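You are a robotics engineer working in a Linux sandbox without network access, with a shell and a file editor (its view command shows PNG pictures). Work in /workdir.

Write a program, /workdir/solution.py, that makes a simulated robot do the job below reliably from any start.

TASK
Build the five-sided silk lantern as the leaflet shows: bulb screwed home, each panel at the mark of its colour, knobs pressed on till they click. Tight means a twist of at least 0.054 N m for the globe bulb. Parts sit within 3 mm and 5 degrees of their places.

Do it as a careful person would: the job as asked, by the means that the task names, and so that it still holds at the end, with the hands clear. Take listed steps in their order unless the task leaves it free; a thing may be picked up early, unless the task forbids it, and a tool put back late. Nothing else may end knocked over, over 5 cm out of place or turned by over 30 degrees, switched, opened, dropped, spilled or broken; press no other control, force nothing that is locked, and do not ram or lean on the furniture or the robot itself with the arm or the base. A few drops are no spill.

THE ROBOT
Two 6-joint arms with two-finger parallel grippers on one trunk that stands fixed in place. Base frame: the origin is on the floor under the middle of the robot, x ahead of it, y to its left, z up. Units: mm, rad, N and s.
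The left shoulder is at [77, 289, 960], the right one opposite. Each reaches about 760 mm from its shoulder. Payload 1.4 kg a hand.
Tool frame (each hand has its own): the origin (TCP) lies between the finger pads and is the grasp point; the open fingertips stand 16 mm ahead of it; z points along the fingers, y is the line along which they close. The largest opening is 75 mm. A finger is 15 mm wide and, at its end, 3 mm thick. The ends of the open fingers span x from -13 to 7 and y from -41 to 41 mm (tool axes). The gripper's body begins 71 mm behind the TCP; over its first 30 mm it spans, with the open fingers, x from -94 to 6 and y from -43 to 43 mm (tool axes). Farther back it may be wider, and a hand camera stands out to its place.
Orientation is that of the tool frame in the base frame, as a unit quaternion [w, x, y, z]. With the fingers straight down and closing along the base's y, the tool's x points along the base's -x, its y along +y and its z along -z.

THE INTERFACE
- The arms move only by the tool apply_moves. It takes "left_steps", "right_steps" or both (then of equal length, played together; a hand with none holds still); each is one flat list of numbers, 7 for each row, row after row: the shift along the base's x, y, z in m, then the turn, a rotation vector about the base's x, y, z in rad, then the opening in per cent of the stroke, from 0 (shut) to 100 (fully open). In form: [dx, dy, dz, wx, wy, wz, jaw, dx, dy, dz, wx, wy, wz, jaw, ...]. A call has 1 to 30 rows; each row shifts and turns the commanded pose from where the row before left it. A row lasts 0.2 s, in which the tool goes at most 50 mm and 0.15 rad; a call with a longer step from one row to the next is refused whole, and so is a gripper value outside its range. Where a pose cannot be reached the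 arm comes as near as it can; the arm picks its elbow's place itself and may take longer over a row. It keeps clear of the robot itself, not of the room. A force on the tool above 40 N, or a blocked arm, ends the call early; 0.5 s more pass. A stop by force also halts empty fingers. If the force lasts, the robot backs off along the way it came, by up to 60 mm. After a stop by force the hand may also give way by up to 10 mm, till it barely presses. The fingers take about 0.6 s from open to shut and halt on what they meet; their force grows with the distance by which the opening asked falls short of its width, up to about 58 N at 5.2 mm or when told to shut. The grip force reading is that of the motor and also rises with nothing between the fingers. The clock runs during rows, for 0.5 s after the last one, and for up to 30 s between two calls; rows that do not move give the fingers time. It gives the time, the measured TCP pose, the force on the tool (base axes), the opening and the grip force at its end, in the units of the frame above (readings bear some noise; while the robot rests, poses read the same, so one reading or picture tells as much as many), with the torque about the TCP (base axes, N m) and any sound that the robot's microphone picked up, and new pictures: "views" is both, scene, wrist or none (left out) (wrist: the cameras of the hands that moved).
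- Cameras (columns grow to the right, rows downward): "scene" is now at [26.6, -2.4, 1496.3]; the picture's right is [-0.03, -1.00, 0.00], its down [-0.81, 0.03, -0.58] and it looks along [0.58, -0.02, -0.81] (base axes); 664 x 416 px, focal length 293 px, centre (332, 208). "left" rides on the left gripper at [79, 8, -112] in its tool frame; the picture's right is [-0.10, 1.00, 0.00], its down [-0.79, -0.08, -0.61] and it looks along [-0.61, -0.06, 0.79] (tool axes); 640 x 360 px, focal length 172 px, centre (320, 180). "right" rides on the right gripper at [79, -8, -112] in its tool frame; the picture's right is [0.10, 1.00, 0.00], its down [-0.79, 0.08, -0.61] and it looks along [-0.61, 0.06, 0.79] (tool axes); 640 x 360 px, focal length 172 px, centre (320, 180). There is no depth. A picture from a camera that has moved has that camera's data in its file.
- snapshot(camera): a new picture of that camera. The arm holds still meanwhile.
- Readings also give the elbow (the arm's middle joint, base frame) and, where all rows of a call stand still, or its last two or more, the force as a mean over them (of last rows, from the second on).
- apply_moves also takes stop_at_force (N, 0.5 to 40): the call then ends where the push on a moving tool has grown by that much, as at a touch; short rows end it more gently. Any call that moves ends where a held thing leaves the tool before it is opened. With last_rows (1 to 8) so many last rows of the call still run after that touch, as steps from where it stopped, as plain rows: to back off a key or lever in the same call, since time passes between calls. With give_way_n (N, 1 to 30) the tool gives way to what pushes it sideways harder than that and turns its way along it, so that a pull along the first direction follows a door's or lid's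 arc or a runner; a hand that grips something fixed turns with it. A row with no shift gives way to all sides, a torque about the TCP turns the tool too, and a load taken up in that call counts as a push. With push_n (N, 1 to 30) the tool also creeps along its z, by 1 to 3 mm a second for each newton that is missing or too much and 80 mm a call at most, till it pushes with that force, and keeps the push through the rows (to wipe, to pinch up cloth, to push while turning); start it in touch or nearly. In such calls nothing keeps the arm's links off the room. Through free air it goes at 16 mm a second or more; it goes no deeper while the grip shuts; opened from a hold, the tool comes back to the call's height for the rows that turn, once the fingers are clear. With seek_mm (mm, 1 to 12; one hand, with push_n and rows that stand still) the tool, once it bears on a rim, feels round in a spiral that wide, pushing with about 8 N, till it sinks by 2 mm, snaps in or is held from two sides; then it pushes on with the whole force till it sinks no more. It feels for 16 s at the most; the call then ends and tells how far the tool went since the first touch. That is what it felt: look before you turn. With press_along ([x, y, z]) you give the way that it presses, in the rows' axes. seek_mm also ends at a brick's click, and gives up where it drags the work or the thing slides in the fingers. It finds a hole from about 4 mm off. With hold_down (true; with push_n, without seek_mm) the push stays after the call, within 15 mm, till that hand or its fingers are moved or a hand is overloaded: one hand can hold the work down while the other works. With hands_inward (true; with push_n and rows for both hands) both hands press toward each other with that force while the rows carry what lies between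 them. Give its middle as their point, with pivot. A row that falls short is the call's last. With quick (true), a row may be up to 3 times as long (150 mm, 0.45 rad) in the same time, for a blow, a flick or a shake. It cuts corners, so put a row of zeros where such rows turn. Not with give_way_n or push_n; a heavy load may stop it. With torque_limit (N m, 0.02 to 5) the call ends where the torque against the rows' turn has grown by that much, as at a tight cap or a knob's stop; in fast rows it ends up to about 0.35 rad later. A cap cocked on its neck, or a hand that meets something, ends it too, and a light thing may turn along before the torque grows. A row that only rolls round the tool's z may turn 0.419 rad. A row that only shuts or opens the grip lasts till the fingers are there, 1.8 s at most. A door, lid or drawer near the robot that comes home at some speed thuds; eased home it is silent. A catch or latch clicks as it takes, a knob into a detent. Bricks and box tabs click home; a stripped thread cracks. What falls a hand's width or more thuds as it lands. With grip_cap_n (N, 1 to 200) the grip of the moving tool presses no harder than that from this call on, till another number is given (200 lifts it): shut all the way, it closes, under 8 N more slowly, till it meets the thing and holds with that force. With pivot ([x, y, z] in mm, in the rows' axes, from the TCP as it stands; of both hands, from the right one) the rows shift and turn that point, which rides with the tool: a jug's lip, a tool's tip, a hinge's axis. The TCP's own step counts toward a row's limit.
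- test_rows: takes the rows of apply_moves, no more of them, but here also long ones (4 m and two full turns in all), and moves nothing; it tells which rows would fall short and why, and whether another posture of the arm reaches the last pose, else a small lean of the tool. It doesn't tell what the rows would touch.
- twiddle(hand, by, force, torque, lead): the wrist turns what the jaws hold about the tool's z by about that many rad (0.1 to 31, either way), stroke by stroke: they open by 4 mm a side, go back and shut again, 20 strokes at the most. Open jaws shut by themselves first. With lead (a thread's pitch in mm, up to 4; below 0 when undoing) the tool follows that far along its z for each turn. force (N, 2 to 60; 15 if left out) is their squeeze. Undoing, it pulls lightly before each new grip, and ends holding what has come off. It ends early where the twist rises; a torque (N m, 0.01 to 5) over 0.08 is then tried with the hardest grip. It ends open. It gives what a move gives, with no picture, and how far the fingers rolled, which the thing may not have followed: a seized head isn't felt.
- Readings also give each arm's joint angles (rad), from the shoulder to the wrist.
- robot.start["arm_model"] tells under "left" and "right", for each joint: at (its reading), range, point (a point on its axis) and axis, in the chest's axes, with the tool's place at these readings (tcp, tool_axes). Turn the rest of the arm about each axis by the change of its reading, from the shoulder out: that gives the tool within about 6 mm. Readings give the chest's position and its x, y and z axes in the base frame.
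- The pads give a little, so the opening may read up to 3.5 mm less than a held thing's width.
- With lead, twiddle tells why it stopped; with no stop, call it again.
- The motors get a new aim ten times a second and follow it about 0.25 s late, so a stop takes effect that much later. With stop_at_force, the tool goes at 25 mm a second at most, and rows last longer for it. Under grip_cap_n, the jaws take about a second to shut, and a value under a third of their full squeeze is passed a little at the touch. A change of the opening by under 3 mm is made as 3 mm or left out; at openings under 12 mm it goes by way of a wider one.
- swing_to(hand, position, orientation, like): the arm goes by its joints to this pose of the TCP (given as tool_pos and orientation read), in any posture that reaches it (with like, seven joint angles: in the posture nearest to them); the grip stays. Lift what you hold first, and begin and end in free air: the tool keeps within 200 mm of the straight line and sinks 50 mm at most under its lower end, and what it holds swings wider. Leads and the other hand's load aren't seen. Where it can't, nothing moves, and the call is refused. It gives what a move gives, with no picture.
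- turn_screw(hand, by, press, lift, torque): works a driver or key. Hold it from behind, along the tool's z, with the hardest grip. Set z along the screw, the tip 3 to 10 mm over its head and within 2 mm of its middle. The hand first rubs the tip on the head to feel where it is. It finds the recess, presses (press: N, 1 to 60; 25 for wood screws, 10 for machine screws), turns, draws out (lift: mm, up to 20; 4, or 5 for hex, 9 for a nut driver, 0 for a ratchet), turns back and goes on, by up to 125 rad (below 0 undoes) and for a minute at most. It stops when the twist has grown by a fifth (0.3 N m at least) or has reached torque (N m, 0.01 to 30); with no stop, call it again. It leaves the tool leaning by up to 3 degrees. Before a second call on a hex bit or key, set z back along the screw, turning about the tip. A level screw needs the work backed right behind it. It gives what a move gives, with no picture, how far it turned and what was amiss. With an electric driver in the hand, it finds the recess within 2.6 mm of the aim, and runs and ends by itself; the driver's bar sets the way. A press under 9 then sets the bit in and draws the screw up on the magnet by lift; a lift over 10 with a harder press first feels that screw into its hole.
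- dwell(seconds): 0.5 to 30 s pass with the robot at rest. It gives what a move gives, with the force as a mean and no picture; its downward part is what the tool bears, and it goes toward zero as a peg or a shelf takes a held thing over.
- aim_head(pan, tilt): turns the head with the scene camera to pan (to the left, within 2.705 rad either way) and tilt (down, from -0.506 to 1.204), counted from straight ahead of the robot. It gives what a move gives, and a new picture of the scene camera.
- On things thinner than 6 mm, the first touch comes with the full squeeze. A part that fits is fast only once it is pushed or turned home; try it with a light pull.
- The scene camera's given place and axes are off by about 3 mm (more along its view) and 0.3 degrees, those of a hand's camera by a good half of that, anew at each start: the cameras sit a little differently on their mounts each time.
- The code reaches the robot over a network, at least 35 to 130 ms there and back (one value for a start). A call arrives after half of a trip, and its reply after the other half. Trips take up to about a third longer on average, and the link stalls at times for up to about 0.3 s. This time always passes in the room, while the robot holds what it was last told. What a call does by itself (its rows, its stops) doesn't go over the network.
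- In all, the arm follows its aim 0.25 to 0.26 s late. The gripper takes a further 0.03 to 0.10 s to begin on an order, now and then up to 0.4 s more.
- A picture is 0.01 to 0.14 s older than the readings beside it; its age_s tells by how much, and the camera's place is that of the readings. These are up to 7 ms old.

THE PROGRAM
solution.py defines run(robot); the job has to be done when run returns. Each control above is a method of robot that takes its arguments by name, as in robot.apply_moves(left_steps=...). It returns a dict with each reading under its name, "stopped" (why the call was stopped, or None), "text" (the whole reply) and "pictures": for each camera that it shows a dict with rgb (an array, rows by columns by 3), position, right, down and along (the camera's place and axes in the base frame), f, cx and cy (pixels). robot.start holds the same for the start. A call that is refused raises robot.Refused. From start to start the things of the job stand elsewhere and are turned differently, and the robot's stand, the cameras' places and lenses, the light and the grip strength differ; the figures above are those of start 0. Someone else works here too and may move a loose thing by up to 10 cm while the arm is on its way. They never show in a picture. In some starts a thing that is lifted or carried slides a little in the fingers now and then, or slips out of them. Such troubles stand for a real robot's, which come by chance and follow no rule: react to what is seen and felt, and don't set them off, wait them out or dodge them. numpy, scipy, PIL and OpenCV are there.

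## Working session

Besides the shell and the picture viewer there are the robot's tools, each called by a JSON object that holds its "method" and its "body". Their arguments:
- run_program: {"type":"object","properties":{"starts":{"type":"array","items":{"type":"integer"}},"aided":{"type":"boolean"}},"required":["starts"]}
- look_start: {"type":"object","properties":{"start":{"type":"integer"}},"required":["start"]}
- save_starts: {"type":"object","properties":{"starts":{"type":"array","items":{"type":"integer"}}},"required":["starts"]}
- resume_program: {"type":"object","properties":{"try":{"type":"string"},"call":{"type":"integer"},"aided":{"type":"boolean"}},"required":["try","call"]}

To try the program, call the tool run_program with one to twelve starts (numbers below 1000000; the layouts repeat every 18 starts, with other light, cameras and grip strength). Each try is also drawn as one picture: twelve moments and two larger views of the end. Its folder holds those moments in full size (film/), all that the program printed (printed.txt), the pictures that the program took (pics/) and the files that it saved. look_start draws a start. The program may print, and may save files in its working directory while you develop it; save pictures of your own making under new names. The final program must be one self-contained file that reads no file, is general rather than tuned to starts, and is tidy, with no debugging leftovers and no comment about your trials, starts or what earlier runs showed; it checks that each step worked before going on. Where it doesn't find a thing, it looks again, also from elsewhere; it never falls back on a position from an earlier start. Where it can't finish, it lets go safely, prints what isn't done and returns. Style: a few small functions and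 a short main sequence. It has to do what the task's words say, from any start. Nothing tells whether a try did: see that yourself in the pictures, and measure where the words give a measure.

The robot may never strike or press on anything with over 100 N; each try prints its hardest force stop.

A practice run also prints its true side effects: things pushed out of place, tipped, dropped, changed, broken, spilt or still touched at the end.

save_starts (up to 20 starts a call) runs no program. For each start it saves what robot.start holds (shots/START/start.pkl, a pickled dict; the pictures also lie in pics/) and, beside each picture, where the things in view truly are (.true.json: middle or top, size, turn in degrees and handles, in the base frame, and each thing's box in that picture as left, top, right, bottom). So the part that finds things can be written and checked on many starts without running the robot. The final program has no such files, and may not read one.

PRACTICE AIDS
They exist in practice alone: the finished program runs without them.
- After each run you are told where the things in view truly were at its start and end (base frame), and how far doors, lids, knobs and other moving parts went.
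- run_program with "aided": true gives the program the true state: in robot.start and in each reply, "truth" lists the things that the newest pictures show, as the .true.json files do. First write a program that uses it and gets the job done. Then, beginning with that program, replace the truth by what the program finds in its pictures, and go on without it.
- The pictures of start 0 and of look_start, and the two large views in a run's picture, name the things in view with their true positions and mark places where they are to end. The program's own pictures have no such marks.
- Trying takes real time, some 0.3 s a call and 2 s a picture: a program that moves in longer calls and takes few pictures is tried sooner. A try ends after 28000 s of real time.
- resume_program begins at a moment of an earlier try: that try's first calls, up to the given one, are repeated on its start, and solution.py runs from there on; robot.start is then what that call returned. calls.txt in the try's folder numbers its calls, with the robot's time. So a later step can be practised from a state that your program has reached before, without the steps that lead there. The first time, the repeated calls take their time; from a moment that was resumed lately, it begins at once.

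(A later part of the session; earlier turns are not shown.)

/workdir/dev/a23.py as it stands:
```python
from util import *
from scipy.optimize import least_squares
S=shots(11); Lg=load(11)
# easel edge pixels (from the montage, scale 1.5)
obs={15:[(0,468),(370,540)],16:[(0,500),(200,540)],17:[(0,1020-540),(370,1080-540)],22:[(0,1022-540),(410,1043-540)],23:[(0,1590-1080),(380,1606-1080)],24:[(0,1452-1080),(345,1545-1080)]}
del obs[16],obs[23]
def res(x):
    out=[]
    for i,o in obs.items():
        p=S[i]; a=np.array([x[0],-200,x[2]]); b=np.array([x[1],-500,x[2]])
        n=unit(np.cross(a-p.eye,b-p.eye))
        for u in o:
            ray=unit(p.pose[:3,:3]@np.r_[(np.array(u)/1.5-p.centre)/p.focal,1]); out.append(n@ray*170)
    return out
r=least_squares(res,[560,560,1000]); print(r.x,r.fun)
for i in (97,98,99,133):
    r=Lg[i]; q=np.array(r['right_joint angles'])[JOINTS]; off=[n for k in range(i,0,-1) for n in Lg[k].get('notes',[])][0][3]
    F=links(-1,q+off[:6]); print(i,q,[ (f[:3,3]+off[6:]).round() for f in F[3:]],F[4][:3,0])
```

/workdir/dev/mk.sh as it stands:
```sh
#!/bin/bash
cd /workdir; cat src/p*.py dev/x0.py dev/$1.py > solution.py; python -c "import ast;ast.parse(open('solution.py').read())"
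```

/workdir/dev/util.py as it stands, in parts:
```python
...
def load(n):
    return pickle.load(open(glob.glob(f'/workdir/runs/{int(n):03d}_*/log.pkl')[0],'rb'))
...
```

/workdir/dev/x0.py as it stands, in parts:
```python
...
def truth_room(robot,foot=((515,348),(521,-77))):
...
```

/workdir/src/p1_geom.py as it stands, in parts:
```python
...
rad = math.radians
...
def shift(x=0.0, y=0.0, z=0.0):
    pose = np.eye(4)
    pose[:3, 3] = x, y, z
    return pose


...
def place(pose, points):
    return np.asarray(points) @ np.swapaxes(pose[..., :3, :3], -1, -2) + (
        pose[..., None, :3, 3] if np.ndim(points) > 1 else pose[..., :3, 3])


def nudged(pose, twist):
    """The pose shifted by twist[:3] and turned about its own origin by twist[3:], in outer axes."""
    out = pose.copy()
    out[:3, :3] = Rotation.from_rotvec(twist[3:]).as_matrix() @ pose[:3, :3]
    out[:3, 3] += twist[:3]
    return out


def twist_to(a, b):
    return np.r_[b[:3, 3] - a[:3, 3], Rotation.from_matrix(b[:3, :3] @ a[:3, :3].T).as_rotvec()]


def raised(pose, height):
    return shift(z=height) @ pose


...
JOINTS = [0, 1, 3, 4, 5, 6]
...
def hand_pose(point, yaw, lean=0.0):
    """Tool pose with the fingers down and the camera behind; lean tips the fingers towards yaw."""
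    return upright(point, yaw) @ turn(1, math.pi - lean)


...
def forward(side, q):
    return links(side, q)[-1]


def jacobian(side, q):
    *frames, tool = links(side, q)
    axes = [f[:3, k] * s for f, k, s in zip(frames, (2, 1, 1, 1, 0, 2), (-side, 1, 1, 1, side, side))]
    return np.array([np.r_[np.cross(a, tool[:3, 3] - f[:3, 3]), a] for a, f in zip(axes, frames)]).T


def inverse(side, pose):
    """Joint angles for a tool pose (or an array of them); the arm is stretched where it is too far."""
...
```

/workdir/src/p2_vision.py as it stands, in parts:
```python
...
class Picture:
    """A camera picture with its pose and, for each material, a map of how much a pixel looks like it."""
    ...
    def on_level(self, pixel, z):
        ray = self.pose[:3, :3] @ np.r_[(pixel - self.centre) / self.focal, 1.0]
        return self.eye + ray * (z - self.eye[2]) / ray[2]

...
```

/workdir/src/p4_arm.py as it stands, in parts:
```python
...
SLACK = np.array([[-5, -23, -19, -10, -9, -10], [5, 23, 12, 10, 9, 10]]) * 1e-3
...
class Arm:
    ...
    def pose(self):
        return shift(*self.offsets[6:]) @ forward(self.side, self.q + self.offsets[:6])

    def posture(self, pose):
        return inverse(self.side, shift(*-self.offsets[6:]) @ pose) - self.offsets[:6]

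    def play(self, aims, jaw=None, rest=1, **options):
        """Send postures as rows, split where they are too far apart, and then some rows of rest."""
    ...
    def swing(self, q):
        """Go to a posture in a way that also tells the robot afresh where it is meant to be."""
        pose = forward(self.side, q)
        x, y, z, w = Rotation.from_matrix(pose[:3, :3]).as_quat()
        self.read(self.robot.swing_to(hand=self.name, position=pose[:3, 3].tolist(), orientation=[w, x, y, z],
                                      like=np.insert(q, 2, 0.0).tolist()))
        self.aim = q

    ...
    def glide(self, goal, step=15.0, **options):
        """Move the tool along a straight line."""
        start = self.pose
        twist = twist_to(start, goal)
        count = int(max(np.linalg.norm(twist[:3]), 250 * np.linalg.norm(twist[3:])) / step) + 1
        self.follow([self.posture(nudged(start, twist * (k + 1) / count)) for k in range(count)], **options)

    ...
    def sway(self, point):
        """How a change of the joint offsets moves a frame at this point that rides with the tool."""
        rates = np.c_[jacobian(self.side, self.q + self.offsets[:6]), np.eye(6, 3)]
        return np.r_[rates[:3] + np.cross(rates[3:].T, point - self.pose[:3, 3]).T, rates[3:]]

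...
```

View /workdir/tmp/a.png

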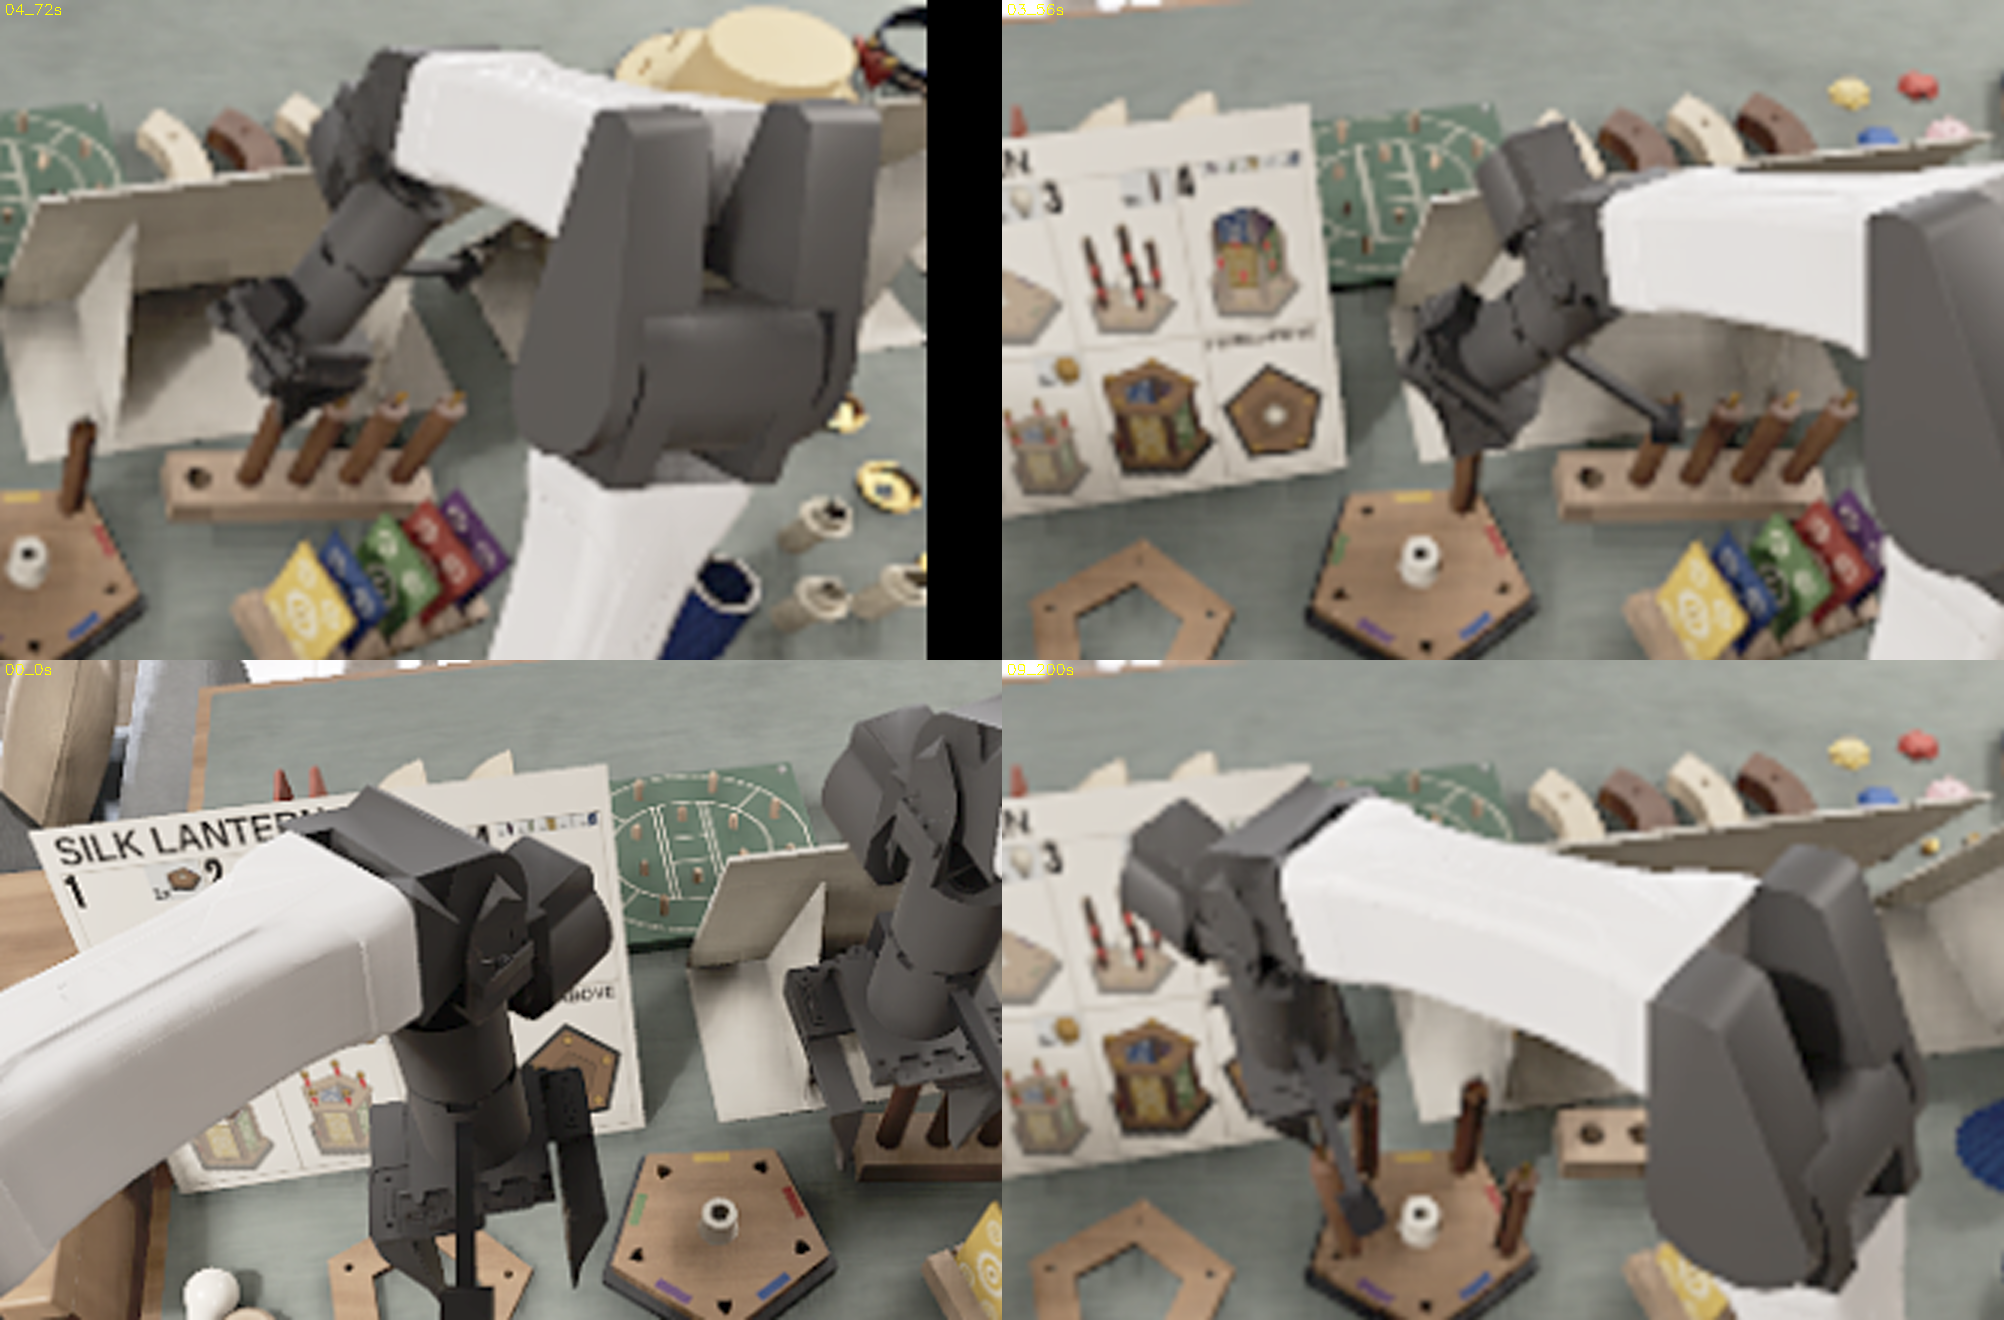

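```bash
cd /workdir; cat >> dev/a23.py <<'EOF'
head=Picture(Lg[0]['pictures']['scene']); S.append(head)
im=cv2.imread('/workdir/runs/011_start1/film/11_274s.png'); print(im.shape)
obs[len(S)-1]=[(np.array([730,856-660])/3+[100,0])*1.5,(np.array([845,846-660])/3+[100,0])*1.5]
r=least_squares(res,[560,560,1000]); print(r.x,r.fun)
for u in ((730,196),(690,308),(720,458),(645,467),(608,106),(30,172),(183,532)):
    print(u,[head.on_level(np.array(u)/3+[100,0],z).round() for z in (740,1000,1010)])
# joint behaviour in small moves
aim=None
print()
for i,r in enumerate(Lg):
    if r['call']=='swing_to' and r['kw']['hand']=='right':
        k=r['kw']; P=shift(*k['position']); w,x,y,z=k['orientation']; P[:3,:3]=Rotation.from_quat([x,y,z,w]).as_matrix()
    if r['call']=='apply_moves' and 'right_steps' in r['kw']:
        for row in np.reshape(r['kw']['right_steps'],(-1,7)): P=nudged(P,row[:6]*[1e3,1e3,1e3,1,1,1])
        q=np.array(r['right_joint angles'])[JOINTS]; q+=np.linalg.pinv(jacobian(-1,q)[:3])@(r['right_tool_pos']-forward(-1,q)[:3,3])
        a=inverse(-1,P)
        if aim is not None and (7<=i<=32 or 48<=i<=57 or 62<=i<=69 or 103<=i<=109 or 162<=i<=187): print(i,'daim',((a-aim)*1e3).round().astype(int),'dq',((q-lq)*1e3).round(1),'lag',((a-q)*1e3).round(1))
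        aim=a; lq=q
EOF
cd dev; python a23.py | tail -n +6
```

```text
(400, 640, 3)
[ 560.33  540.13 1005.83] [ 0.96  1.77 -0.91  1.12 -1.04 -0.61 -0.88  0.88 -0.56 -0.93]
(730, 196) [array([ 876., -185.,  740.]), array([ 576., -124., 1000.]), array([ 565., -122., 1010.])]
(690, 308) [array([ 727., -119.,  740.]), array([ 479.,  -81., 1000.]), array([ 469.,  -79., 1010.])]
(720, 458) [array([ 543., -117.,  740.]), array([ 359.,  -80., 1000.]), array([ 352.,  -78., 1010.])]
(645, 467) [array([544., -48., 740.]), array([ 360.,  -35., 1000.]), array([ 353.,  -34., 1010.])]
(608, 106) [array([1040.,  -74.,  740.]), array([ 683.,  -52., 1000.]), array([ 669.,  -51., 1010.])]
(30, 172) [array([1032.,  557.,  740.]), array([ 677.,  359., 1000.]), array([ 664.,  352., 1010.])]
(183, 532) [array([539., 362., 740.]), array([ 357.,  232., 1000.]), array([ 350.,  227., 1010.])]

7 daim [  12   26  112 -139   21    4] dq [   5.1   36.4   70.8 -110.7   21.2   16.1] lag [  3.5  11.6  18.1 -16.8  14.9   4.9]
9 daim [  2 -38   7 -12   0 -23] dq [ -0.8  -2.4  10.4 -17.4   0.3  -7.1] lag [  5.9 -23.5  14.4 -11.4  14.9 -11.1]
10 daim [  1  -3 -35  24   0  -2] dq [  1.8   0.8 -14.3   8.2   4.   -3.9] lag [  5.4 -27.2  -6.4   4.4  10.8  -9.3]
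11 daim [-10  -4  28 -18 -22  20] dq [-4.6 -4.2  7.4 -7.9 -2.1  1.8] lag [ -0.3 -26.6  14.1  -5.7  -8.7   9. ]
12 daim [ 9 48  3 18 -1  0] dq [5.1 1.5 4.3 7.  1.9 2. ] lag [  3.5  19.8  13.1   5.3 -11.2   6.9]
13 daim [ -9 -41 -31 -18  -2 -18] dq [ -5.8  -0.1 -19.7  -2.3  -4.8  -3.9] lag [  0.3 -21.5   1.6 -10.4  -8.9  -7.1]
14 daim [ 9 -1 28 -1 19 18] dq [ 4.9 -2.7 18.  -4.6  1.1 -0.1] lag [  4.4 -19.7  11.5  -7.3   9.3  11. ]
15 daim [  0  65  47 -68   1   2] dq [  0.6  24.2  50.6 -69.6  -0.3   3.9] lag [ 3.6 21.3  8.1 -5.6 10.8  9.1]
16 daim [0 0 0 0 0 0] dq [ 1.2  0.6 -0.1 -0.4  2.3  0.1] lag [ 2.5 20.7  8.2 -5.3  8.5  9. ]
17 daim [   0  -88 -148  184    0    0] dq [  -1.1  -41.3 -120.7  164.9   -2.4    0.2] lag [  3.6 -26.4 -19.2  13.8  10.9   8.8]
19 daim [   98  -197   276  -461  -933 -2401] dq [  100.6  -197.9   244.2  -433.2  -903.7 -2376.1] lag [  0.8 -25.3  12.2 -13.9 -18.1 -16.1]
21 daim [  9  79  71 -96 -16  -3] dq [  5.   35.1  73.9 -98.2 -14.   -9. ] lag [  4.3  18.1   9.5 -12.1 -19.6  -9.9]
23 daim [-11   4 -30  23  -4   0] dq [-2.5  5.1 -2.8  1.2 -3.2 -0.1] lag [ -4.3  17.  -17.3   9.6 -20.5 -10.1]
24 daim [  0 -41   0   1   0   0] dq [-1.3 -1.7 -4.2  2.1 -1.6  0.1] lag [ -2.7 -22.6 -13.4   8.1 -18.9 -10.3]
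25 daim [  9  -2  28 -19   0   0] dq [ 3.8 -0.2  1.   0.1 -5.3  0.1] lag [  2.2 -24.3  13.8 -10.6 -13.6 -10.7]
26 daim [-9 -2  3 -2  0  0] dq [-4.7 -0.6  0.1  0.4 -0.2 -0.9] lag [ -2.1 -25.4  16.7 -12.6 -13.4 -10.1]
27 daim [ 9 -1  3 -2  0 20] dq [ 5.5  0.6  0.3 -0.1 -0.1  1. ] lag [  1.5 -27.2  19.3 -14.5 -13.2   8.6]
28 daim [ -9  -2   1  -2   0 -18] dq [-4.3 -2.3  6.2 -1.6  0.5 -1.2] lag [ -3.2 -26.6  14.5 -14.8 -13.5  -8.3]
29 daim [  9  54   9 -19   0  18] dq [  2.7   7.5   6.4 -15.9  -0.3   1.1] lag [  3.   20.   16.8 -17.6 -13.5   8.7]
30 daim [ -9   5  12 -15   0 -18] dq [ -4.2   8.9  16.2 -23.6   0.1  -5.1] lag [ -1.8  16.2  12.4  -8.9 -13.6  -4.2]
31 daim [ 9  5  5 -9  0 18] dq [ 4.4  2.9  5.1 -8.   0.2  2.1] lag [  2.7  18.7  12.1  -9.5 -13.8  11.7]
32 daim [ -9   6   9 -15   0   3] dq [-4.7  7.5  0.7 -6.5 -0.   1.9] lag [ -1.5  16.8  20.2 -18.1 -13.8  12.4]
48 daim [   1   25  120 -127   12   33] dq [  -0.5   17.1   99.2 -117.2   16.2    5. ] lag [-3.9 20.4  8.1 -3.5  9.3 12.2]
50 daim [ -3   5 -27  14 -26 -23] dq [-0.1 11.4 -9.2  5.2 -4.  -2. ] lag [ -7.3  13.7  -9.7   5.6 -12.6  -8.4]
51 daim [ -3 -41  28 -18  -5  18] dq [-3.5 -2.9  3.6 -5.1 -5.2 -0. ] lag [ -6.7 -24.8  14.6  -7.3 -12.    9.6]
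52 daim [12 -4  4 18 21  1] dq [ 3.7 -3.1  6.4  2.5  2.1 -0.1] lag [  1.5 -25.8  11.9   8.3   6.6  10.2]
53 daim [ -9  -1 -32 -18 -16   1] dq [ -3.7  -0.3 -11.8  -2.6  -2.1   2.1] lag [ -3.9 -26.6  -8.   -7.2  -7.4   8.8]
54 daim [  9  -1  28  18  16 -19] dq [ 4.3 -0.9  1.4  7.1  1.8 -2. ] lag [  0.8 -26.4  18.5   3.7   7.   -8.4]
55 daim [ -9   0   7 -18 -16  18] dq [-4.8  0.6  1.9 -2.5 -1.6  1.9] lag [ -3.4 -26.8  23.7 -11.8  -7.6   7.7]
56 daim [  1  68  48 -72   0  -1] dq [  0.   17.7  68.2 -82.2   0.   -0. ] lag [-2.3 23.5  4.  -1.6 -7.1  6.4]
57 daim [0 0 0 0 0 0] dq [-0.5 -0.3  0.1 -3.7 -2.2  0. ] lag [-1.8 23.8  3.8  2.  -4.9  6.3]
62 daim [ -16   10  111 -104   -5  -32] dq [ -5.8   9.2  77.  -95.    4.3  -7.2] lag [ -6.7  16.1  21.5 -20.6   8.3  -9.6]
64 daim [ -8 -46  19 -13 -21  -1] dq [ -8.7  -5.4  27.8 -18.   -4.1  -5. ] lag [ -6.5 -24.4  12.8 -15.8  -9.   -6.1]
65 daim [  0  -4 -35   0  -1  19] dq [-2.1  0.4 -9.5 -1.7 -3.4  2. ] lag [ -4.2 -28.4 -12.8 -14.1  -6.6  10.5]
66 daim [11 -4 28 24 17  2] dq [ 4.6 -6.4 13.3 -2.2  2.1  5.2] lag [  2.2 -26.1   1.8  12.    8.4   6.9]
67 daim [ -9  49 -28   3   0 -20] dq [-4.5  4.4 -5.5  4.8  0.2 -9. ] lag [ -2.3  18.6 -20.6  10.3   8.5  -3.7]
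68 daim [  9 -41  -3 -21   0  18] dq [ 4.9 -2.4 -9.7 -2.3  0.7  6.7] lag [  1.8 -20.4 -14.4  -8.5   7.9   7.6]
69 daim [ -9  41  31  18 -17 -18] dq [-3.8  2.4  7.   1.8 -0.1 -2. ] lag [-3.4 18.7 10.   7.8 -8.6 -8.4]
103 daim [  13   77   81 -107    1   28] dq [  11.5   35.6   90.6 -115.1    0.3    5. ] lag [ 4.5 19.9 10.  -9.4 -5.1  6.7]
105 daim [  4   1 -28  -3  18   5] dq [ 0.6  7.2 -5.2 -0.3  0.7  2.9] lag [  7.7  14.1 -13.1 -12.   11.9   9.2]
106 daim [  3 -41  28  -3   4   0] dq [ 1.6 -1.9  1.4 -1.   2.3  0.2] lag [  9.  -25.4  13.3 -13.6  13.4   9.3]
107 daim [ 0 -5  3 -2  2  0] dq [  0.2 -11.7   3.4  -6.5   1.8  -0.3] lag [  8.7 -18.5  12.5  -8.6  13.2   9.6]
108 daim [  0  46 -30  23   0   0] dq [ 1.4 14.1 -4.9 11.5  3.5  0.3] lag [  7.4  13.6 -13.    2.5   9.5   9.7]
109 daim [  0 -41  28 -18 -21   0] dq [-0.2 -6.7  2.2 -5.6 -3.2 -0.1] lag [  7.5 -21.1  12.7  -9.9  -8.7   9.8]
162 daim [   1   16  114 -148    5    4] dq [   0.    21.3   84.  -108.2    2.     5.2] lag [ 16.7  26.  -36.1  35.9  50.   32.6]
164 daim [  29   91 -162  106   57   19] dq [  26.4   80.6 -100.1   55.2   53.8   22.9] lag [ 18.9  36.2 -97.8  86.3  53.   28.6]
165 daim [  0   4 -10   5   2 -24] dq [ -0.   10.6 -26.3  19.3   5.   -3. ] lag [ 19.3  29.6 -81.9  71.6  50.3   7.6]
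166 daim [  1 -51  38 -24 -21   0] dq [ 2.8 -4.1 10.4 -3.9 -1.5 -2.1] lag [ 17.1 -16.9 -54.   51.7  30.8   9.4]
167 daim [-10   1 -32   3   0  18] dq [-2.6 -1.   0.  -3.6 -0.6  5.2] lag [  9.8 -15.1 -86.3  58.   31.8  22.6]
168 daim [  0  -1  -2  17  16 -18] dq [-1.1  0.3 -5.3  4.5  2.4 -2.1] lag [ 11.  -16.7 -82.7  70.1  45.4   6.7]
169 daim [  9  -3  34 -19 -16  -2] dq [ 3.7 -4.1 12.2 -6.7 -1.9 -0. ] lag [ 16.2 -16.  -61.2  57.7  30.9   5.3]
170 daim [ -9  56  62 -73  -1  -1] dq [ -4.   17.5  42.2 -62.5   0.   -1. ] lag [ 11.1  22.5 -41.1  47.3  30.4   4.8]
171 daim [0 0 0 0 0 0] dq [ 0.1  2.3 -0.1 -0.3 -0.   0. ] lag [ 11.   20.2 -41.   47.6  30.5   4.8]
172 daim [   0  -59 -191  198    1    0] dq [  -0.1  -23.3 -147.2  178.    -0.8    0.2] lag [ 11.2 -15.2 -85.   68.   32.    4.6]
174 daim [ 953 -431  585  -58   46  930] dq [ 960.3 -454.5  569.4  -65.2   44.7  903.7] lag [  4.2   8.5 -69.   74.8  33.2  31.4]
176 daim [   0   62  105 -112    4    7] dq [   1.7   37.4   98.  -117.4    9.2   17.1] lag [  2.2  33.2 -61.6  80.5  28.4  21.4]
178 daim [ -2   5   1  -2 -19 -20] dq [-3.   8.  -0.1 -3.1 -2.5 -3. ] lag [  2.8  29.9 -60.7  81.3  12.2   4.5]
179 daim [  9 -39  -2  22  -1  18] dq [ 3.7 -8.6  7.2  1.6 -1.8  0.9] lag [  7.9  -0.4 -70.  101.2  13.2  21.4]
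180 daim [ -9  41 -32   0  17 -17] dq [ -3.2   8.2 -10.    4.1   3.7  -1. ] lag [  2.3  32.2 -92.4  96.9  26.7   5.1]
181 daim [  9 -41  27 -17 -17  17] dq [ 3.3 -6.3  2.2 -5.7 -3.7  0.1] lag [  7.9  -2.2 -67.8  85.5  13.8  22.3]
182 daim [-9  0  1 17 16  1] dq [-3.3 -0.4  0.   3.8  3.7  3.2] lag [  2.2  -2.1 -66.5  99.1  26.2  20. ]
183 daim [  9  -1   1 -18 -16 -19] dq [ 3.8 -0.2  0.   0.1 -3.4 -2.1] lag [  7.7  -2.8 -65.5  81.   14.    3.4]
184 daim [ -9  45  18 -22  16   0] dq [ -3.7   7.4  16.5 -24.9   3.3  -5. ] lag [  2.3  34.9 -64.5  83.8  26.7   8. ]
185 daim [  9   5   8 -12 -17  18] dq [ 4.3  8.8  0.5 -3.7 -1.6  6.7] lag [  6.8  30.6 -57.   75.3  11.6  19.3]
186 daim [ -9  -1  18 -22   0 -18] dq [ -5.2   1.2  20.8 -26.1  -1.9  -2. ] lag [  3.3  28.4 -59.4  79.8  13.4   3.5]
187 daim [  9  10   7 -13  17   0] dq [  5.9   6.7  11.4 -17.2   3.5  -0.8] lag [  6.3  31.5 -63.5  83.9  26.7   4.2]
```

```bash
cd /workdir
sed -i 's#obs\[len(S)-1\]=.*#obs[len(S)-1]=[(np.array([730,856-660])/3+[100,0])*1.5*1.0375,(np.array([845,846-660])/3+[100,0])*1.5*1.0375]#; s#head.on_level(np.array(u)/3+\[100,0\],z)#head.on_level((np.array(u)/3+[100,0])*1.0375,z)#' dev/a23.py; cd dev; python a23.py | sed -n 6,14p; cd ..
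cat > dev/e8.py <<'EOF'
def fine(arm,goal,tip,share,use,kick):
    e=twist_to(arm.pose@shift(*tip),goal@shift(*tip)); J=arm.sway(place(arm.pose,tip))[:,:6]
    W=np.array([1,1,0.02,3,3,40]); dq=np.zeros(6)
    if len(use)==6: dq=arm.posture(goal)-arm.q
    else: dq[use]=np.linalg.lstsq(J[:,use]*W[:,None],e*W,rcond=None)[0]
    big=np.linalg.norm(J*W[:,None],axis=0)*np.abs(dq)>0.22
    s=np.sign(dq); lag=arm.aim-arm.q; slack=np.where(s>0,SLACK[1],-SLACK[0])
    arm.play([np.where(big,arm.q+s*np.maximum(s*lag+kick,share*slack)+dq,arm.aim)])
@guard
def run(robot):
    room=truth_room(robot); L,R=room.arms; rng=np.random.default_rng(1)
    L.swing(L.posture(hand_pose((250,420,970),0))); tip=np.array([30,0,95.])
    out={}
    for P in (hand_pose((380,-130,990),rad(80),rad(20)),hand_pose((330,-80,990),rad(10),rad(20))):
        R.swing(R.posture(P))
        for name,kw in dict(a=(0.5,[0,1,2,3,4,5],0),b=(0.5,[0,3,5],0),c=(0.7,[0,3,5],0),d=(0.5,[0,3,5],0.001),e=(0.5,[3,4,5],0.001),f=(0.3,[0,3,5],0.001)).items():
            for t in range(5):
                G=shift(*rng.uniform(-8,8,2),0)@P; R.glide(raised(G,25)); R.glide(G,6); errs=[]
                for k in range(7):
                    e=twist_to(R.pose@shift(*tip),G@shift(*tip)); errs.append(math.hypot(e[0],e[1])+0*abs(e[5]))
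                    if k<6: fine(R,G,tip,*kw)
                before=place(R.pose,tip); a=R.aim.copy(); a[1]=R.q[1]+0.021+0.008; R.play([a]); d=place(R.pose,tip)-before
                J=R.sway(before)[:3,1]; out.setdefault(name,[]).append(errs+[d[2],np.linalg.norm(d[:2]-J[:2]*d[2]/J[2])])
    for k,v in out.items(): print(k); print(np.array(v)); print('mean',np.mean(v,0),'best so far',np.minimum.accumulate(np.array(v)[:,:7],1).mean(0))
EOF
dev/mk.sh e8
```

```text
(400, 640, 3)
[ 551.91  539.01 1006.19] [ 0.9   1.34 -0.9   0.82 -0.68 -0.58 -0.69  0.62 -0.54 -0.61]
(730, 196) [array([ 859., -224.,  740.]), array([ 565., -149., 1000.]), array([ 553., -146., 1010.])]
(690, 308) [array([ 706., -152.,  740.]), array([ 465., -103., 1000.]), array([ 456., -101., 1010.])]
(720, 458) [array([ 519., -148.,  740.]), array([ 343., -100., 1000.]), array([ 337.,  -98., 1010.])]
(645, 467) [array([520., -77., 740.]), array([ 344.,  -54., 1000.]), array([ 337.,  -53., 1010.])]
(608, 106) [array([1027., -111.,  740.]), array([ 675.,  -76., 1000.]), array([ 661.,  -74., 1010.])]
(30, 172) [array([1019.,  542.,  740.]), array([ 669.,  350., 1000.]), array([ 656.,  342., 1010.])]
(183, 532) [array([516., 345., 740.]), array([ 341.,  221., 1000.]), array([ 335.,  216., 1010.])]
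```

{"method": "run_program", "body": {"starts": [1], "aided": true}}

```text
start 1: the program ran to its end; ended at 632 s after 543 calls; force stops 0; side effects: none; picture: runs/012_start1/film.png
truly, at the start (base frame, mm): lantern base middle [378.0, -112.0, 770.0], turned 84.0 degrees; grooved post middle [456.0, -280.0, 816.0], turned 172.0 degrees; blue silk panel middle [306.0, -347.0, 801.0], turned 12.0 degrees; grooved post middle [449.0, -324.0, 816.0], turned 172.0 degrees; red silk panel middle [322.0, -422.0, 801.0], turned 12.0 degrees; grooved post middle [442.0, -369.0, 816.0], turned 172.0 degrees; yellow silk panel middle [299.0, -316.0, 801.0], turned 12.0 degrees; grooved post middle [436.0, -413.0, 816.0], turned 172.0 degrees; green silk panel middle [314.0, -387.0, 801.0], turned 12.0 degrees; grooved post middle [429.0, -458.0, 816.0], turned 172.0 degrees; purple silk panel middle [329.0, -453.0, 801.0], turned 12.0 degrees; five-sided crown ring middle [386.0, 137.0, 745.0], turned -102.0 degrees; globe bulb middle [391.0, 316.0, 756.0], turned 115.0 degrees; brass ball knob middle [189.0, -122.0, 750.0], turned -76.0 degrees; brass ball knob middle [241.0, 152.0, 750.0], turned -52.0 degrees; brass ball knob middle [236.0, 61.0, 750.0], turned -118.0 degrees
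truly, at the end (base frame, mm): lantern base middle [378.0, -112.0, 770.0], turned 84.0 degrees; grooved post middle [456.0, -280.0, 816.0], turned 172.0 degrees; blue silk panel middle [306.0, -347.0, 801.0], turned 12.0 degrees; grooved post middle [449.0, -324.0, 816.0], turned 172.0 degrees; red silk panel middle [322.0, -422.0, 801.0], turned 12.0 degrees; grooved post middle [442.0, -369.0, 816.0], turned 172.0 degrees; yellow silk panel middle [299.0, -316.0, 801.0], turned 12.0 degrees; grooved post middle [436.0, -413.0, 816.0], turned 172.0 degrees; green silk panel middle [314.0, -387.0, 801.0], turned 12.0 degrees; grooved post middle [429.0, -458.0, 816.0], turned 172.0 degrees; purple silk panel middle [329.0, -453.0, 801.0], turned 12.0 degrees; five-sided crown ring middle [386.0, 137.0, 745.0], turned -102.0 degrees; globe bulb middle [391.0, 316.0, 756.0], turned 115.0 degrees; brass ball knob middle [189.0, -122.0, 750.0], turned -76.0 degrees; brass ball knob middle [241.0, 152.0, 750.0], turned -52.0 degrees; brass ball knob middle [236.0, 61.0, 750.0], turned -118.0 degrees
 0.32  0.32  0.61  0.76  1.3   0.91  1.66 -7.63  0.1 ]
 [ 0.44  0.93  1.98  1.58  0.63  0.38  0.87 -4.24  0.19]
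 [ 0.58  0.85  0.08  0.08  0.04  0.2   0.2  -3.63  0.25]
 [ 1.29  0.5   1.59  1.5   1.52  1.12  0.35 -5.96  0.44]
 [ 0.47  1.39  0.6   0.66  0.07  0.05  0.13 -4.65  0.22]
 [ 0.86  0.46  1.05  0.99  1.47  1.46  0.62 -4.42  1.03]]
mean [ 0.75  0.7   1.07  0.91  0.9   0.69  0.74 -5.34  0.55] best so far [0.75 0.5  0.4  0.4  0.35 0.34 0.31]
d
[[ 0.65  0.34  0.76  1.76  1.75  1.55  0.77 -5.94  1.43]
 [ 1.5   0.7   0.39  2.13  2.11  2.08  1.37 -5.92  2.93]
 [ 0.33  0.97  0.88  0.87  0.88  0.86  2.29 -5.44  0.41]
 [ 0.62  1.03  1.27  1.06  1.15  1.47  1.06 -5.33  0.33]
 [ 0.74  1.    0.22  0.31  0.44  0.5   0.74 -6.63  0.55]
 [ 1.2   1.49  0.66  0.57  1.66  0.8   0.69 -4.04  0.85]
 [ 2.    2.62  1.38  1.21  1.15  0.37  3.29 -2.01  0.27]
 [ 1.86  0.67  0.33  1.06  0.92  0.9   0.73 -5.85  0.44]
 [ 0.93  0.5   0.07  0.07  0.07  0.14  0.17 -4.94  0.56]
 [ 0.95  0.7   0.91  1.58  1.49  0.94  0.76 -2.83  0.55]]
mean [ 1.08  1.    0.69  1.06  1.16  0.96  1.19 -4.89  0.83] best so far [1.08 0.78 0.5  0.48 0.47 0.39 0.39]
e
[[ 0.58  0.18  0.12  0.22  0.18  1.21  0.64 -6.74  3.35]
 [ 0.38  0.09  0.13  0.13  0.23  0.96  0.88 -5.94  1.02]
 [ 0.36  2.02  1.92  2.55  0.31  0.44  0.45 -4.42  2.36]
 [ 1.16  0.91  2.18  2.06  1.91  0.26  0.11 -5.93  0.14]
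 [ 1.6   1.14  0.91  0.26  0.85  0.55  0.23 -4.93  0.99]
 [ 0.87  1.07  0.25  0.25  0.37  0.5   0.26 -4.04  0.72]
 [ 1.63  1.08  2.05  1.87  1.71  1.8   1.77 -3.13  0.45]
 [ 0.88  0.55  0.55  3.14  3.08  0.81  0.69 -3.74  0.35]
 [ 0.56  0.23  1.35  0.54  1.06  0.61  0.93 -4.05  1.08]
 [ 2.08  0.73  1.13  0.87  0.65  0.72  0.48 -4.35  2.42]]
mean [ 1.01  0.8   1.06  1.19  1.03  0.79  0.65 -4.73  1.29] best so far [1.01 0.61 0.52 0.46 0.44 0.38 0.35]
f
[[ 1.17  1.39  1.72  0.91  0.66  0.72  1.44 -5.53  0.24]
 [ 1.07  0.77  0.66  0.57  0.16  0.77  0.61 -4.33  0.45]
 [ 0.86  1.84  2.4   2.17  1.59  1.17  1.14 -5.92  1.07]
 [ 0.42  0.58  1.    0.92  0.76  0.88  0.79 -2.91  2.16]
 [ 0.72  0.39  0.17  0.15  0.24  0.33  0.31 -8.14  3.53]
 [ 0.38  0.52  0.25  0.49  0.46  0.46  0.49 -2.53  0.22]
 [ 1.31  0.35  0.98  0.8   0.43  0.45  0.48 -2.33  1.  ]
 [ 0.87  0.51  0.62  2.46  2.61  2.14  2.22 -2.63  0.77]
 [ 0.62  0.51  1.09  0.9   0.9   0.9   0.87 -3.32  2.22]
 [ 0.75  0.21  0.36  0.42  1.3   0.46  2.44 -2.43  0.4 ]]
mean [ 0.82  0.71  0.92  0.98  0.91  0.83  1.08 -4.01  1.21] best so far [0.82 0.56 0.51 0.47 0.41 0.41 0.41]
```

```bash
cd /workdir; grep -A0 -E '^(mean|[a-f]$)' runs/012_start1/printed.txt; cat > dev/a24.py <<'EOF'
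from util import *
Lg=load(12); rows=[]; aim=None
for i,r in enumerate(Lg):
    if r['call']=='swing_to' and r['kw']['hand']=='right':
        k=r['kw']; P=shift(*k['position']); w,x,y,z=k['orientation']; P[:3,:3]=Rotation.from_quat([x,y,z,w]).as_matrix(); aim=None
    if r['call']=='apply_moves' and 'right_steps' in r['kw']:
        st=np.reshape(r['kw']['right_steps'],(-1,7))
        for row in st: P=nudged(P,row[:6]*[1e3,1e3,1e3,1,1,1])
        q=np.array(r['right_joint angles'])[JOINTS]; q+=np.linalg.pinv(jacobian(-1,q)[:3])@(r['right_tool_pos']-forward(-1,q)[:3,3])
        a=inverse(-1,P)
        if aim is not None and len(st)==2:
            rows.append((a-aim,q-lq,a-lq,a-q))
            if 95<i<135 or 370<i<400: print(i,'daim',((a-aim)*1e3).round().astype(int),'dq',((q-lq)*1e3).round(1),'lag',((a-q)*1e3).round(1))
        aim=a; lq=q
R=np.array(rows)*1e3; im=np.full((800,1500,3),255,np.uint8)
for j in range(6):
    cx,cy=250+500*(j%3),200+400*(j//3); cv2.line(im,(cx-240,cy),(cx+240,cy),(0,0,0)); cv2.line(im,(cx,cy-190),(cx,cy+190),(0,0,0)); s=6 if j in(1,2) else 12
    for t in range(-40,41,5): cv2.line(im,(cx+t*s,cy-4),(cx+t*s,cy+4),(0,0,0)) if abs(t*s)<240 else 0
    for r in R: cv2.circle(im,(int(cx+s*r[2,j]),int(cy-12*r[1,j])),2,(0,0,255) if abs(r[0,j])>0.1 else (255,0,0),-1)
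cv2.imwrite('/workdir/tmp/a.png',im)
EOF
cd dev; python a24.py
```

```text
a
--
mean [ 1.03  0.99  0.73  0.68  0.93  0.65  0.54 -4.7   0.44] best so far [1.03 0.77 0.59 0.46 0.46 0.42 0.37]
b
--
mean [ 0.82  0.69  0.55  0.49  0.62  0.62  0.3  -5.43  0.64] best so far [0.82 0.54 0.42 0.39 0.36 0.3  0.24]
c
--
mean [ 0.75  0.7   1.07  0.91  0.9   0.69  0.74 -5.34  0.55] best so far [0.75 0.5  0.4  0.4  0.35 0.34 0.31]
d
--
mean [ 1.08  1.    0.69  1.06  1.16  0.96  1.19 -4.89  0.83] best so far [1.08 0.78 0.5  0.48 0.47 0.39 0.39]
e
--
mean [ 1.01  0.8   1.06  1.19  1.03  0.79  0.65 -4.73  1.29] best so far [1.01 0.61 0.52 0.46 0.44 0.38 0.35]
f
--
mean [ 0.82  0.71  0.92  0.98  0.91  0.83  1.08 -4.01  1.21] best so far [0.82 0.56 0.51 0.47 0.41 0.41 0.41]
96 daim [-8  0  0 26  0  0] dq [-1.8 -1.9  4.5  1.9 -1.2 -4. ] lag [ -2.5 -23.2  16.3   8.3  -8.3  -7.8]
97 daim [  0   0   0 -18   0  21] dq [ 0.4  0.7 -0.9  0.6 -0.2  2.1] lag [ -2.9 -23.9  17.2 -10.   -8.2  10.8]
98 daim [ 0  0  0 -2  0  4] dq [-0.1 -1.   2.6 -2.4  0.   6.9] lag [ -2.8 -22.9  14.6  -9.9  -8.2   7.6]
99 daim [  0   0   0  -2   0 -18] dq [ 0.1 -0.1  0.1  0.2 -0.1 -2. ] lag [ -2.9 -22.8  14.5 -12.2  -8.2  -8.2]
100 daim [ 0  0  0 -2  0  0] dq [-0.2 -0.1  0.1  0.1  0.1  0. ] lag [ -2.7 -22.7  14.4 -14.7  -8.3  -8.2]
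101 daim [ 0 52  0  0  0  0] dq [-0.2 17.2 -0.8  0.1  0.1 -0. ] lag [ -2.6  11.8  15.2 -14.8  -8.3  -8.2]
104 daim [ 1  0  0 -1  0  0] dq [ 0.  -2.1  0.7 -2.7  0.  -0.1] lag [  5.2 -25.2  17.1 -12.8   7.    5.5]
105 daim [ 1  0  0 22  0  0] dq [ 1.1 -2.6  2.9  3.4  2.4 -0.1] lag [  5.3 -22.5  14.2   5.3   4.6   5.6]
106 daim [  2   0   0 -16   0   0] dq [-0.7 -1.8 -0.2  0.4 -1.7  0. ] lag [  7.7 -20.7  14.4 -11.5   6.3   5.6]
107 daim [ 1  0  0 -4  0  0] dq [ 0.1  0.2 -0.2 -0.3 -0.   2. ] lag [  8.9 -20.9  14.6 -14.9   6.3   3.6]
108 daim [  1   0   0  -3   0 -14] dq [ 1.7 -0.2  0.3 -1.5 -0.3 -3.9] lag [  8.4 -20.7  14.3 -16.7   6.7  -6.3]
109 daim [-13   0   0  -2   0   0] dq [-4.1  0.1  0.  -5.1 -0.4  0.1] lag [ -0.1 -20.8  14.3 -13.6   7.1  -6.4]
110 daim [ 0 50  0  0  0  0] dq [ 0.1 12.5  3.7 -3.6  2.   0. ] lag [ -0.2  16.5  10.5 -10.    5.1  -6.4]
113 daim [ 0  0  0 -3  0 20] dq [-1.9 -2.6  4.6 -6.2 -2.1  3.1] lag [ -5.1 -24.1  16.6 -16.8 -11.4   7.3]
114 daim [10  0  0  0  0  0] dq [ 3.4 -0.6  1.1 -2.9 -2.6  0.1] lag [  1.1 -23.5  15.5 -13.9  -8.8   7.2]
115 daim [-9  0  0 23  0  0] dq [-3.5  0.3  0.3  0.1  0.7 -0.1] lag [ -4.1 -23.8  15.2   9.1  -9.5   7.3]
116 daim [0 0 0 2 0 0] dq [-0.5  0.1 -0.2  0.7 -0.7  0.1] lag [ -3.6 -24.   15.4  10.   -8.8   7.2]
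117 daim [0 0 0 1 0 0] dq [-0.2 -0.6  0.9 -0.7  0.1 -0.1] lag [ -3.4 -23.3  14.5  11.8  -8.9   7.3]
118 daim [0 0 0 1 0 0] dq [-0.1  0.   0.3  0.3  0.1  0. ] lag [ -3.3 -23.3  14.2  12.6  -8.9   7.3]
119 daim [ 0 52  0  0  0  0] dq [ 1.4 16.8 -1.7  6.4  2.3  2. ] lag [ -4.7  12.2  15.9   6.2 -11.2   5.3]
122 daim [11  0  0 22  0  0] dq [ 4.  -0.3  2.8 -0.7  2.5 -0. ] lag [  1.1 -25.6  14.1  10.4   5.9 -11.7]
123 daim [-5  0  0  0  0  0] dq [-2.7 -0.1 -0.6  0.5 -0.6 -4. ] lag [ -1.5 -25.5  14.7  10.    6.5  -7.7]
124 daim [ 7  0  0  1  0 20] dq [ 4.  -0.8  0.6  3.2  2.   5.2] lag [  1.1 -24.7  14.1   7.5   4.5   6.8]
125 daim [ -6   0   0 -18   0   0] dq [-5.4 -0.2 -0.4 -0.3 -1.8 -0.1] lag [  0.9 -24.5  14.5  -9.9   6.3   6.9]
126 daim [ 6  0  0 -2  0  0] dq [ 3.2 -0.1  0.9 -0.5 -0.  -0.1] lag [  3.5 -24.4  13.6 -11.6   6.4   6.9]
127 daim [ 0  0  0 -3  0  0] dq [ 0.9 -0.  -0.  -0.   0.5 -0.1] lag [  2.6 -24.4  13.6 -14.2   5.8   7. ]
128 daim [ 0 53  0  0  0  0] dq [ 0.6 19.3 -1.8 -0.6  1.7  0.3] lag [  2.    9.7  15.4 -13.6   4.1   6.8]
131 daim [1 0 0 0 0 0] dq [ 0.1 -1.6  1.8 -2.5 -0.  -0.1] lag [  6.6 -22.9  17.6 -14.    8.1   4.3]
132 daim [ 1  0  0 22  0  0] dq [-0.2  0.3  0.2  1.9  0.1 -0. ] lag [  7.7 -23.2  17.5   6.    8.    4.3]
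133 daim [  1   0   0 -14   0   0] dq [ 2.   0.3  0.8 -0.4  0.  -0.1] lag [  6.9 -23.5  16.7  -7.8   8.    4.4]
134 daim [-11   0   0  -2   0   0] dq [-3.9 -1.5  0.8 -1.6  1.   0.1] lag [ -0.4 -22.   15.9  -7.8   7.    4.3]
371 daim [7 0 0 1 0 0] dq [ 2.2 -1.4  2.6  0.7 -0.1 -0. ] lag [  2.  -16.2   6.3   8.5  11.4   7.7]
372 daim [ 0 45  0  0  0  0] dq [ 1.3 14.5 -2.   1.4  2.4 -0. ] lag [ 0.7 14.5  8.4  7.2  9.   7.8]
375 daim [ 0  0  0 16  0  0] dq [ 0.1 -0.3  0.1 -0.8  0.9 -0.2] lag [ -3.2 -20.8  10.6   9.6  -6.3  10.9]
376 daim [0 0 0 3 0 0] dq [-0.6 -0.4  0.5  1.8 -1.7  0.1] lag [ -2.6 -20.4  10.   10.3  -4.6  10.8]
377 daim [0 0 0 0 0 0] dq [0. 0. 0. 0. 0. 0.] lag [ -2.6 -20.4  10.   10.3  -4.6  10.8]
378 daim [0 0 0 0 0 0] dq [-0.2 -0.1  0.1  0.2  0.1 -0. ] lag [ -2.5 -20.3   9.9  10.2  -4.7  10.9]
379 daim [0 0 0 0 0 0] dq [-0.  -0.2  0.2  0.4  0.  -0. ] lag [ -2.4 -20.1   9.7   9.8  -4.7  10.9]
380 daim [0 0 0 0 0 0] dq [0. 0. 0. 0. 0. 0.] lag [ -2.4 -20.1   9.7   9.8  -4.7  10.9]
381 daim [ 0 49  0  0  0  0] dq [ 1.5 11.5 -0.7  1.   1.2  0. ] lag [-3.9 17.5 10.4  8.8 -5.9 10.9]
384 daim [ 9  0  0 -3  0  0] dq [ 2.8 -0.7  1.5 -5.5  0.5 -0.1] lag [  1.7 -14.9  12.8 -14.9  -5.6  -7.7]
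385 daim [-7  0  0 23  0  0] dq [-2.6  0.4  4.7  0.3 -0.7 -1.9] lag [ -2.4 -15.3   8.1   7.4  -4.9  -5.9]
386 daim [  0   0   0 -19   0   0] dq [ 0.2  0.1 -0.1 -0.2 -0.1  0. ] lag [ -2.6 -15.4   8.2 -11.1  -4.8  -5.9]
387 daim [ 0  0  0 -4  0  0] dq [-0.3  0.  -0.  -0.   0.2 -0. ] lag [ -2.3 -15.4   8.2 -15.1  -5.   -5.9]
388 daim [ 7  0  0 -4  0  0] dq [ 4.6 -1.5  0.6 -5.3  0.2 -0. ] lag [ -0.2 -13.9   7.6 -13.8  -5.2  -5.8]
389 daim [-7  0  0 22  0 16] dq [-4.2  0.7  0.2 -0.4 -2.4  0.1] lag [ -2.9 -14.7   7.4   8.4  -2.8   9.6]
390 daim [ 0 44  0  0  0  0] dq [ 0.9 19.1 -1.5  2.4  2.5  1.8] lag [-3.8  9.9  8.9  6.  -5.3  7.8]
393 daim [-11   0   0  -1   0 -18] dq [-4.7 -3.7  7.4 -8.6 -0.2 -1.9] lag [  0.6 -17.9   9.1  -7.5  13.7  -8.1]
394 daim [ 7  0  0 16  0  0] dq [ 3.9 -1.3  0.4  0.4  2.1 -1.1] lag [  3.6 -16.6   8.7   7.8  11.6  -7. ]
395 daim [1 0 0 1 0 0] dq [-0.2  0.1  0.2  0.1  0.1 -0. ] lag [  5.2 -16.7   8.5   8.4  11.6  -7. ]
396 daim [2 0 0 0 0 0] dq [ 1.4 -0.4  0.   0.3 -0.2  1. ] lag [  5.5 -16.4   8.5   8.1  11.7  -8. ]
397 daim [0 0 0 0 0 0] dq [ 0.1 -0.1  0.1  0.2 -0.1 -0. ] lag [  5.3 -16.2   8.3   7.9  11.8  -8. ]
398 daim [0 0 0 0 0 0] dq [-0.3  0.3  0.1 -0.1  0.2 -0. ] lag [  5.7 -16.5   8.3   8.   11.7  -8. ]
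399 daim [ 0 45  0  0  0  0] dq [ 1.3 14.5 -0.7  1.   1.3 -0.1] lag [ 4.3 14.5  8.9  7.  10.4 -7.9]
```

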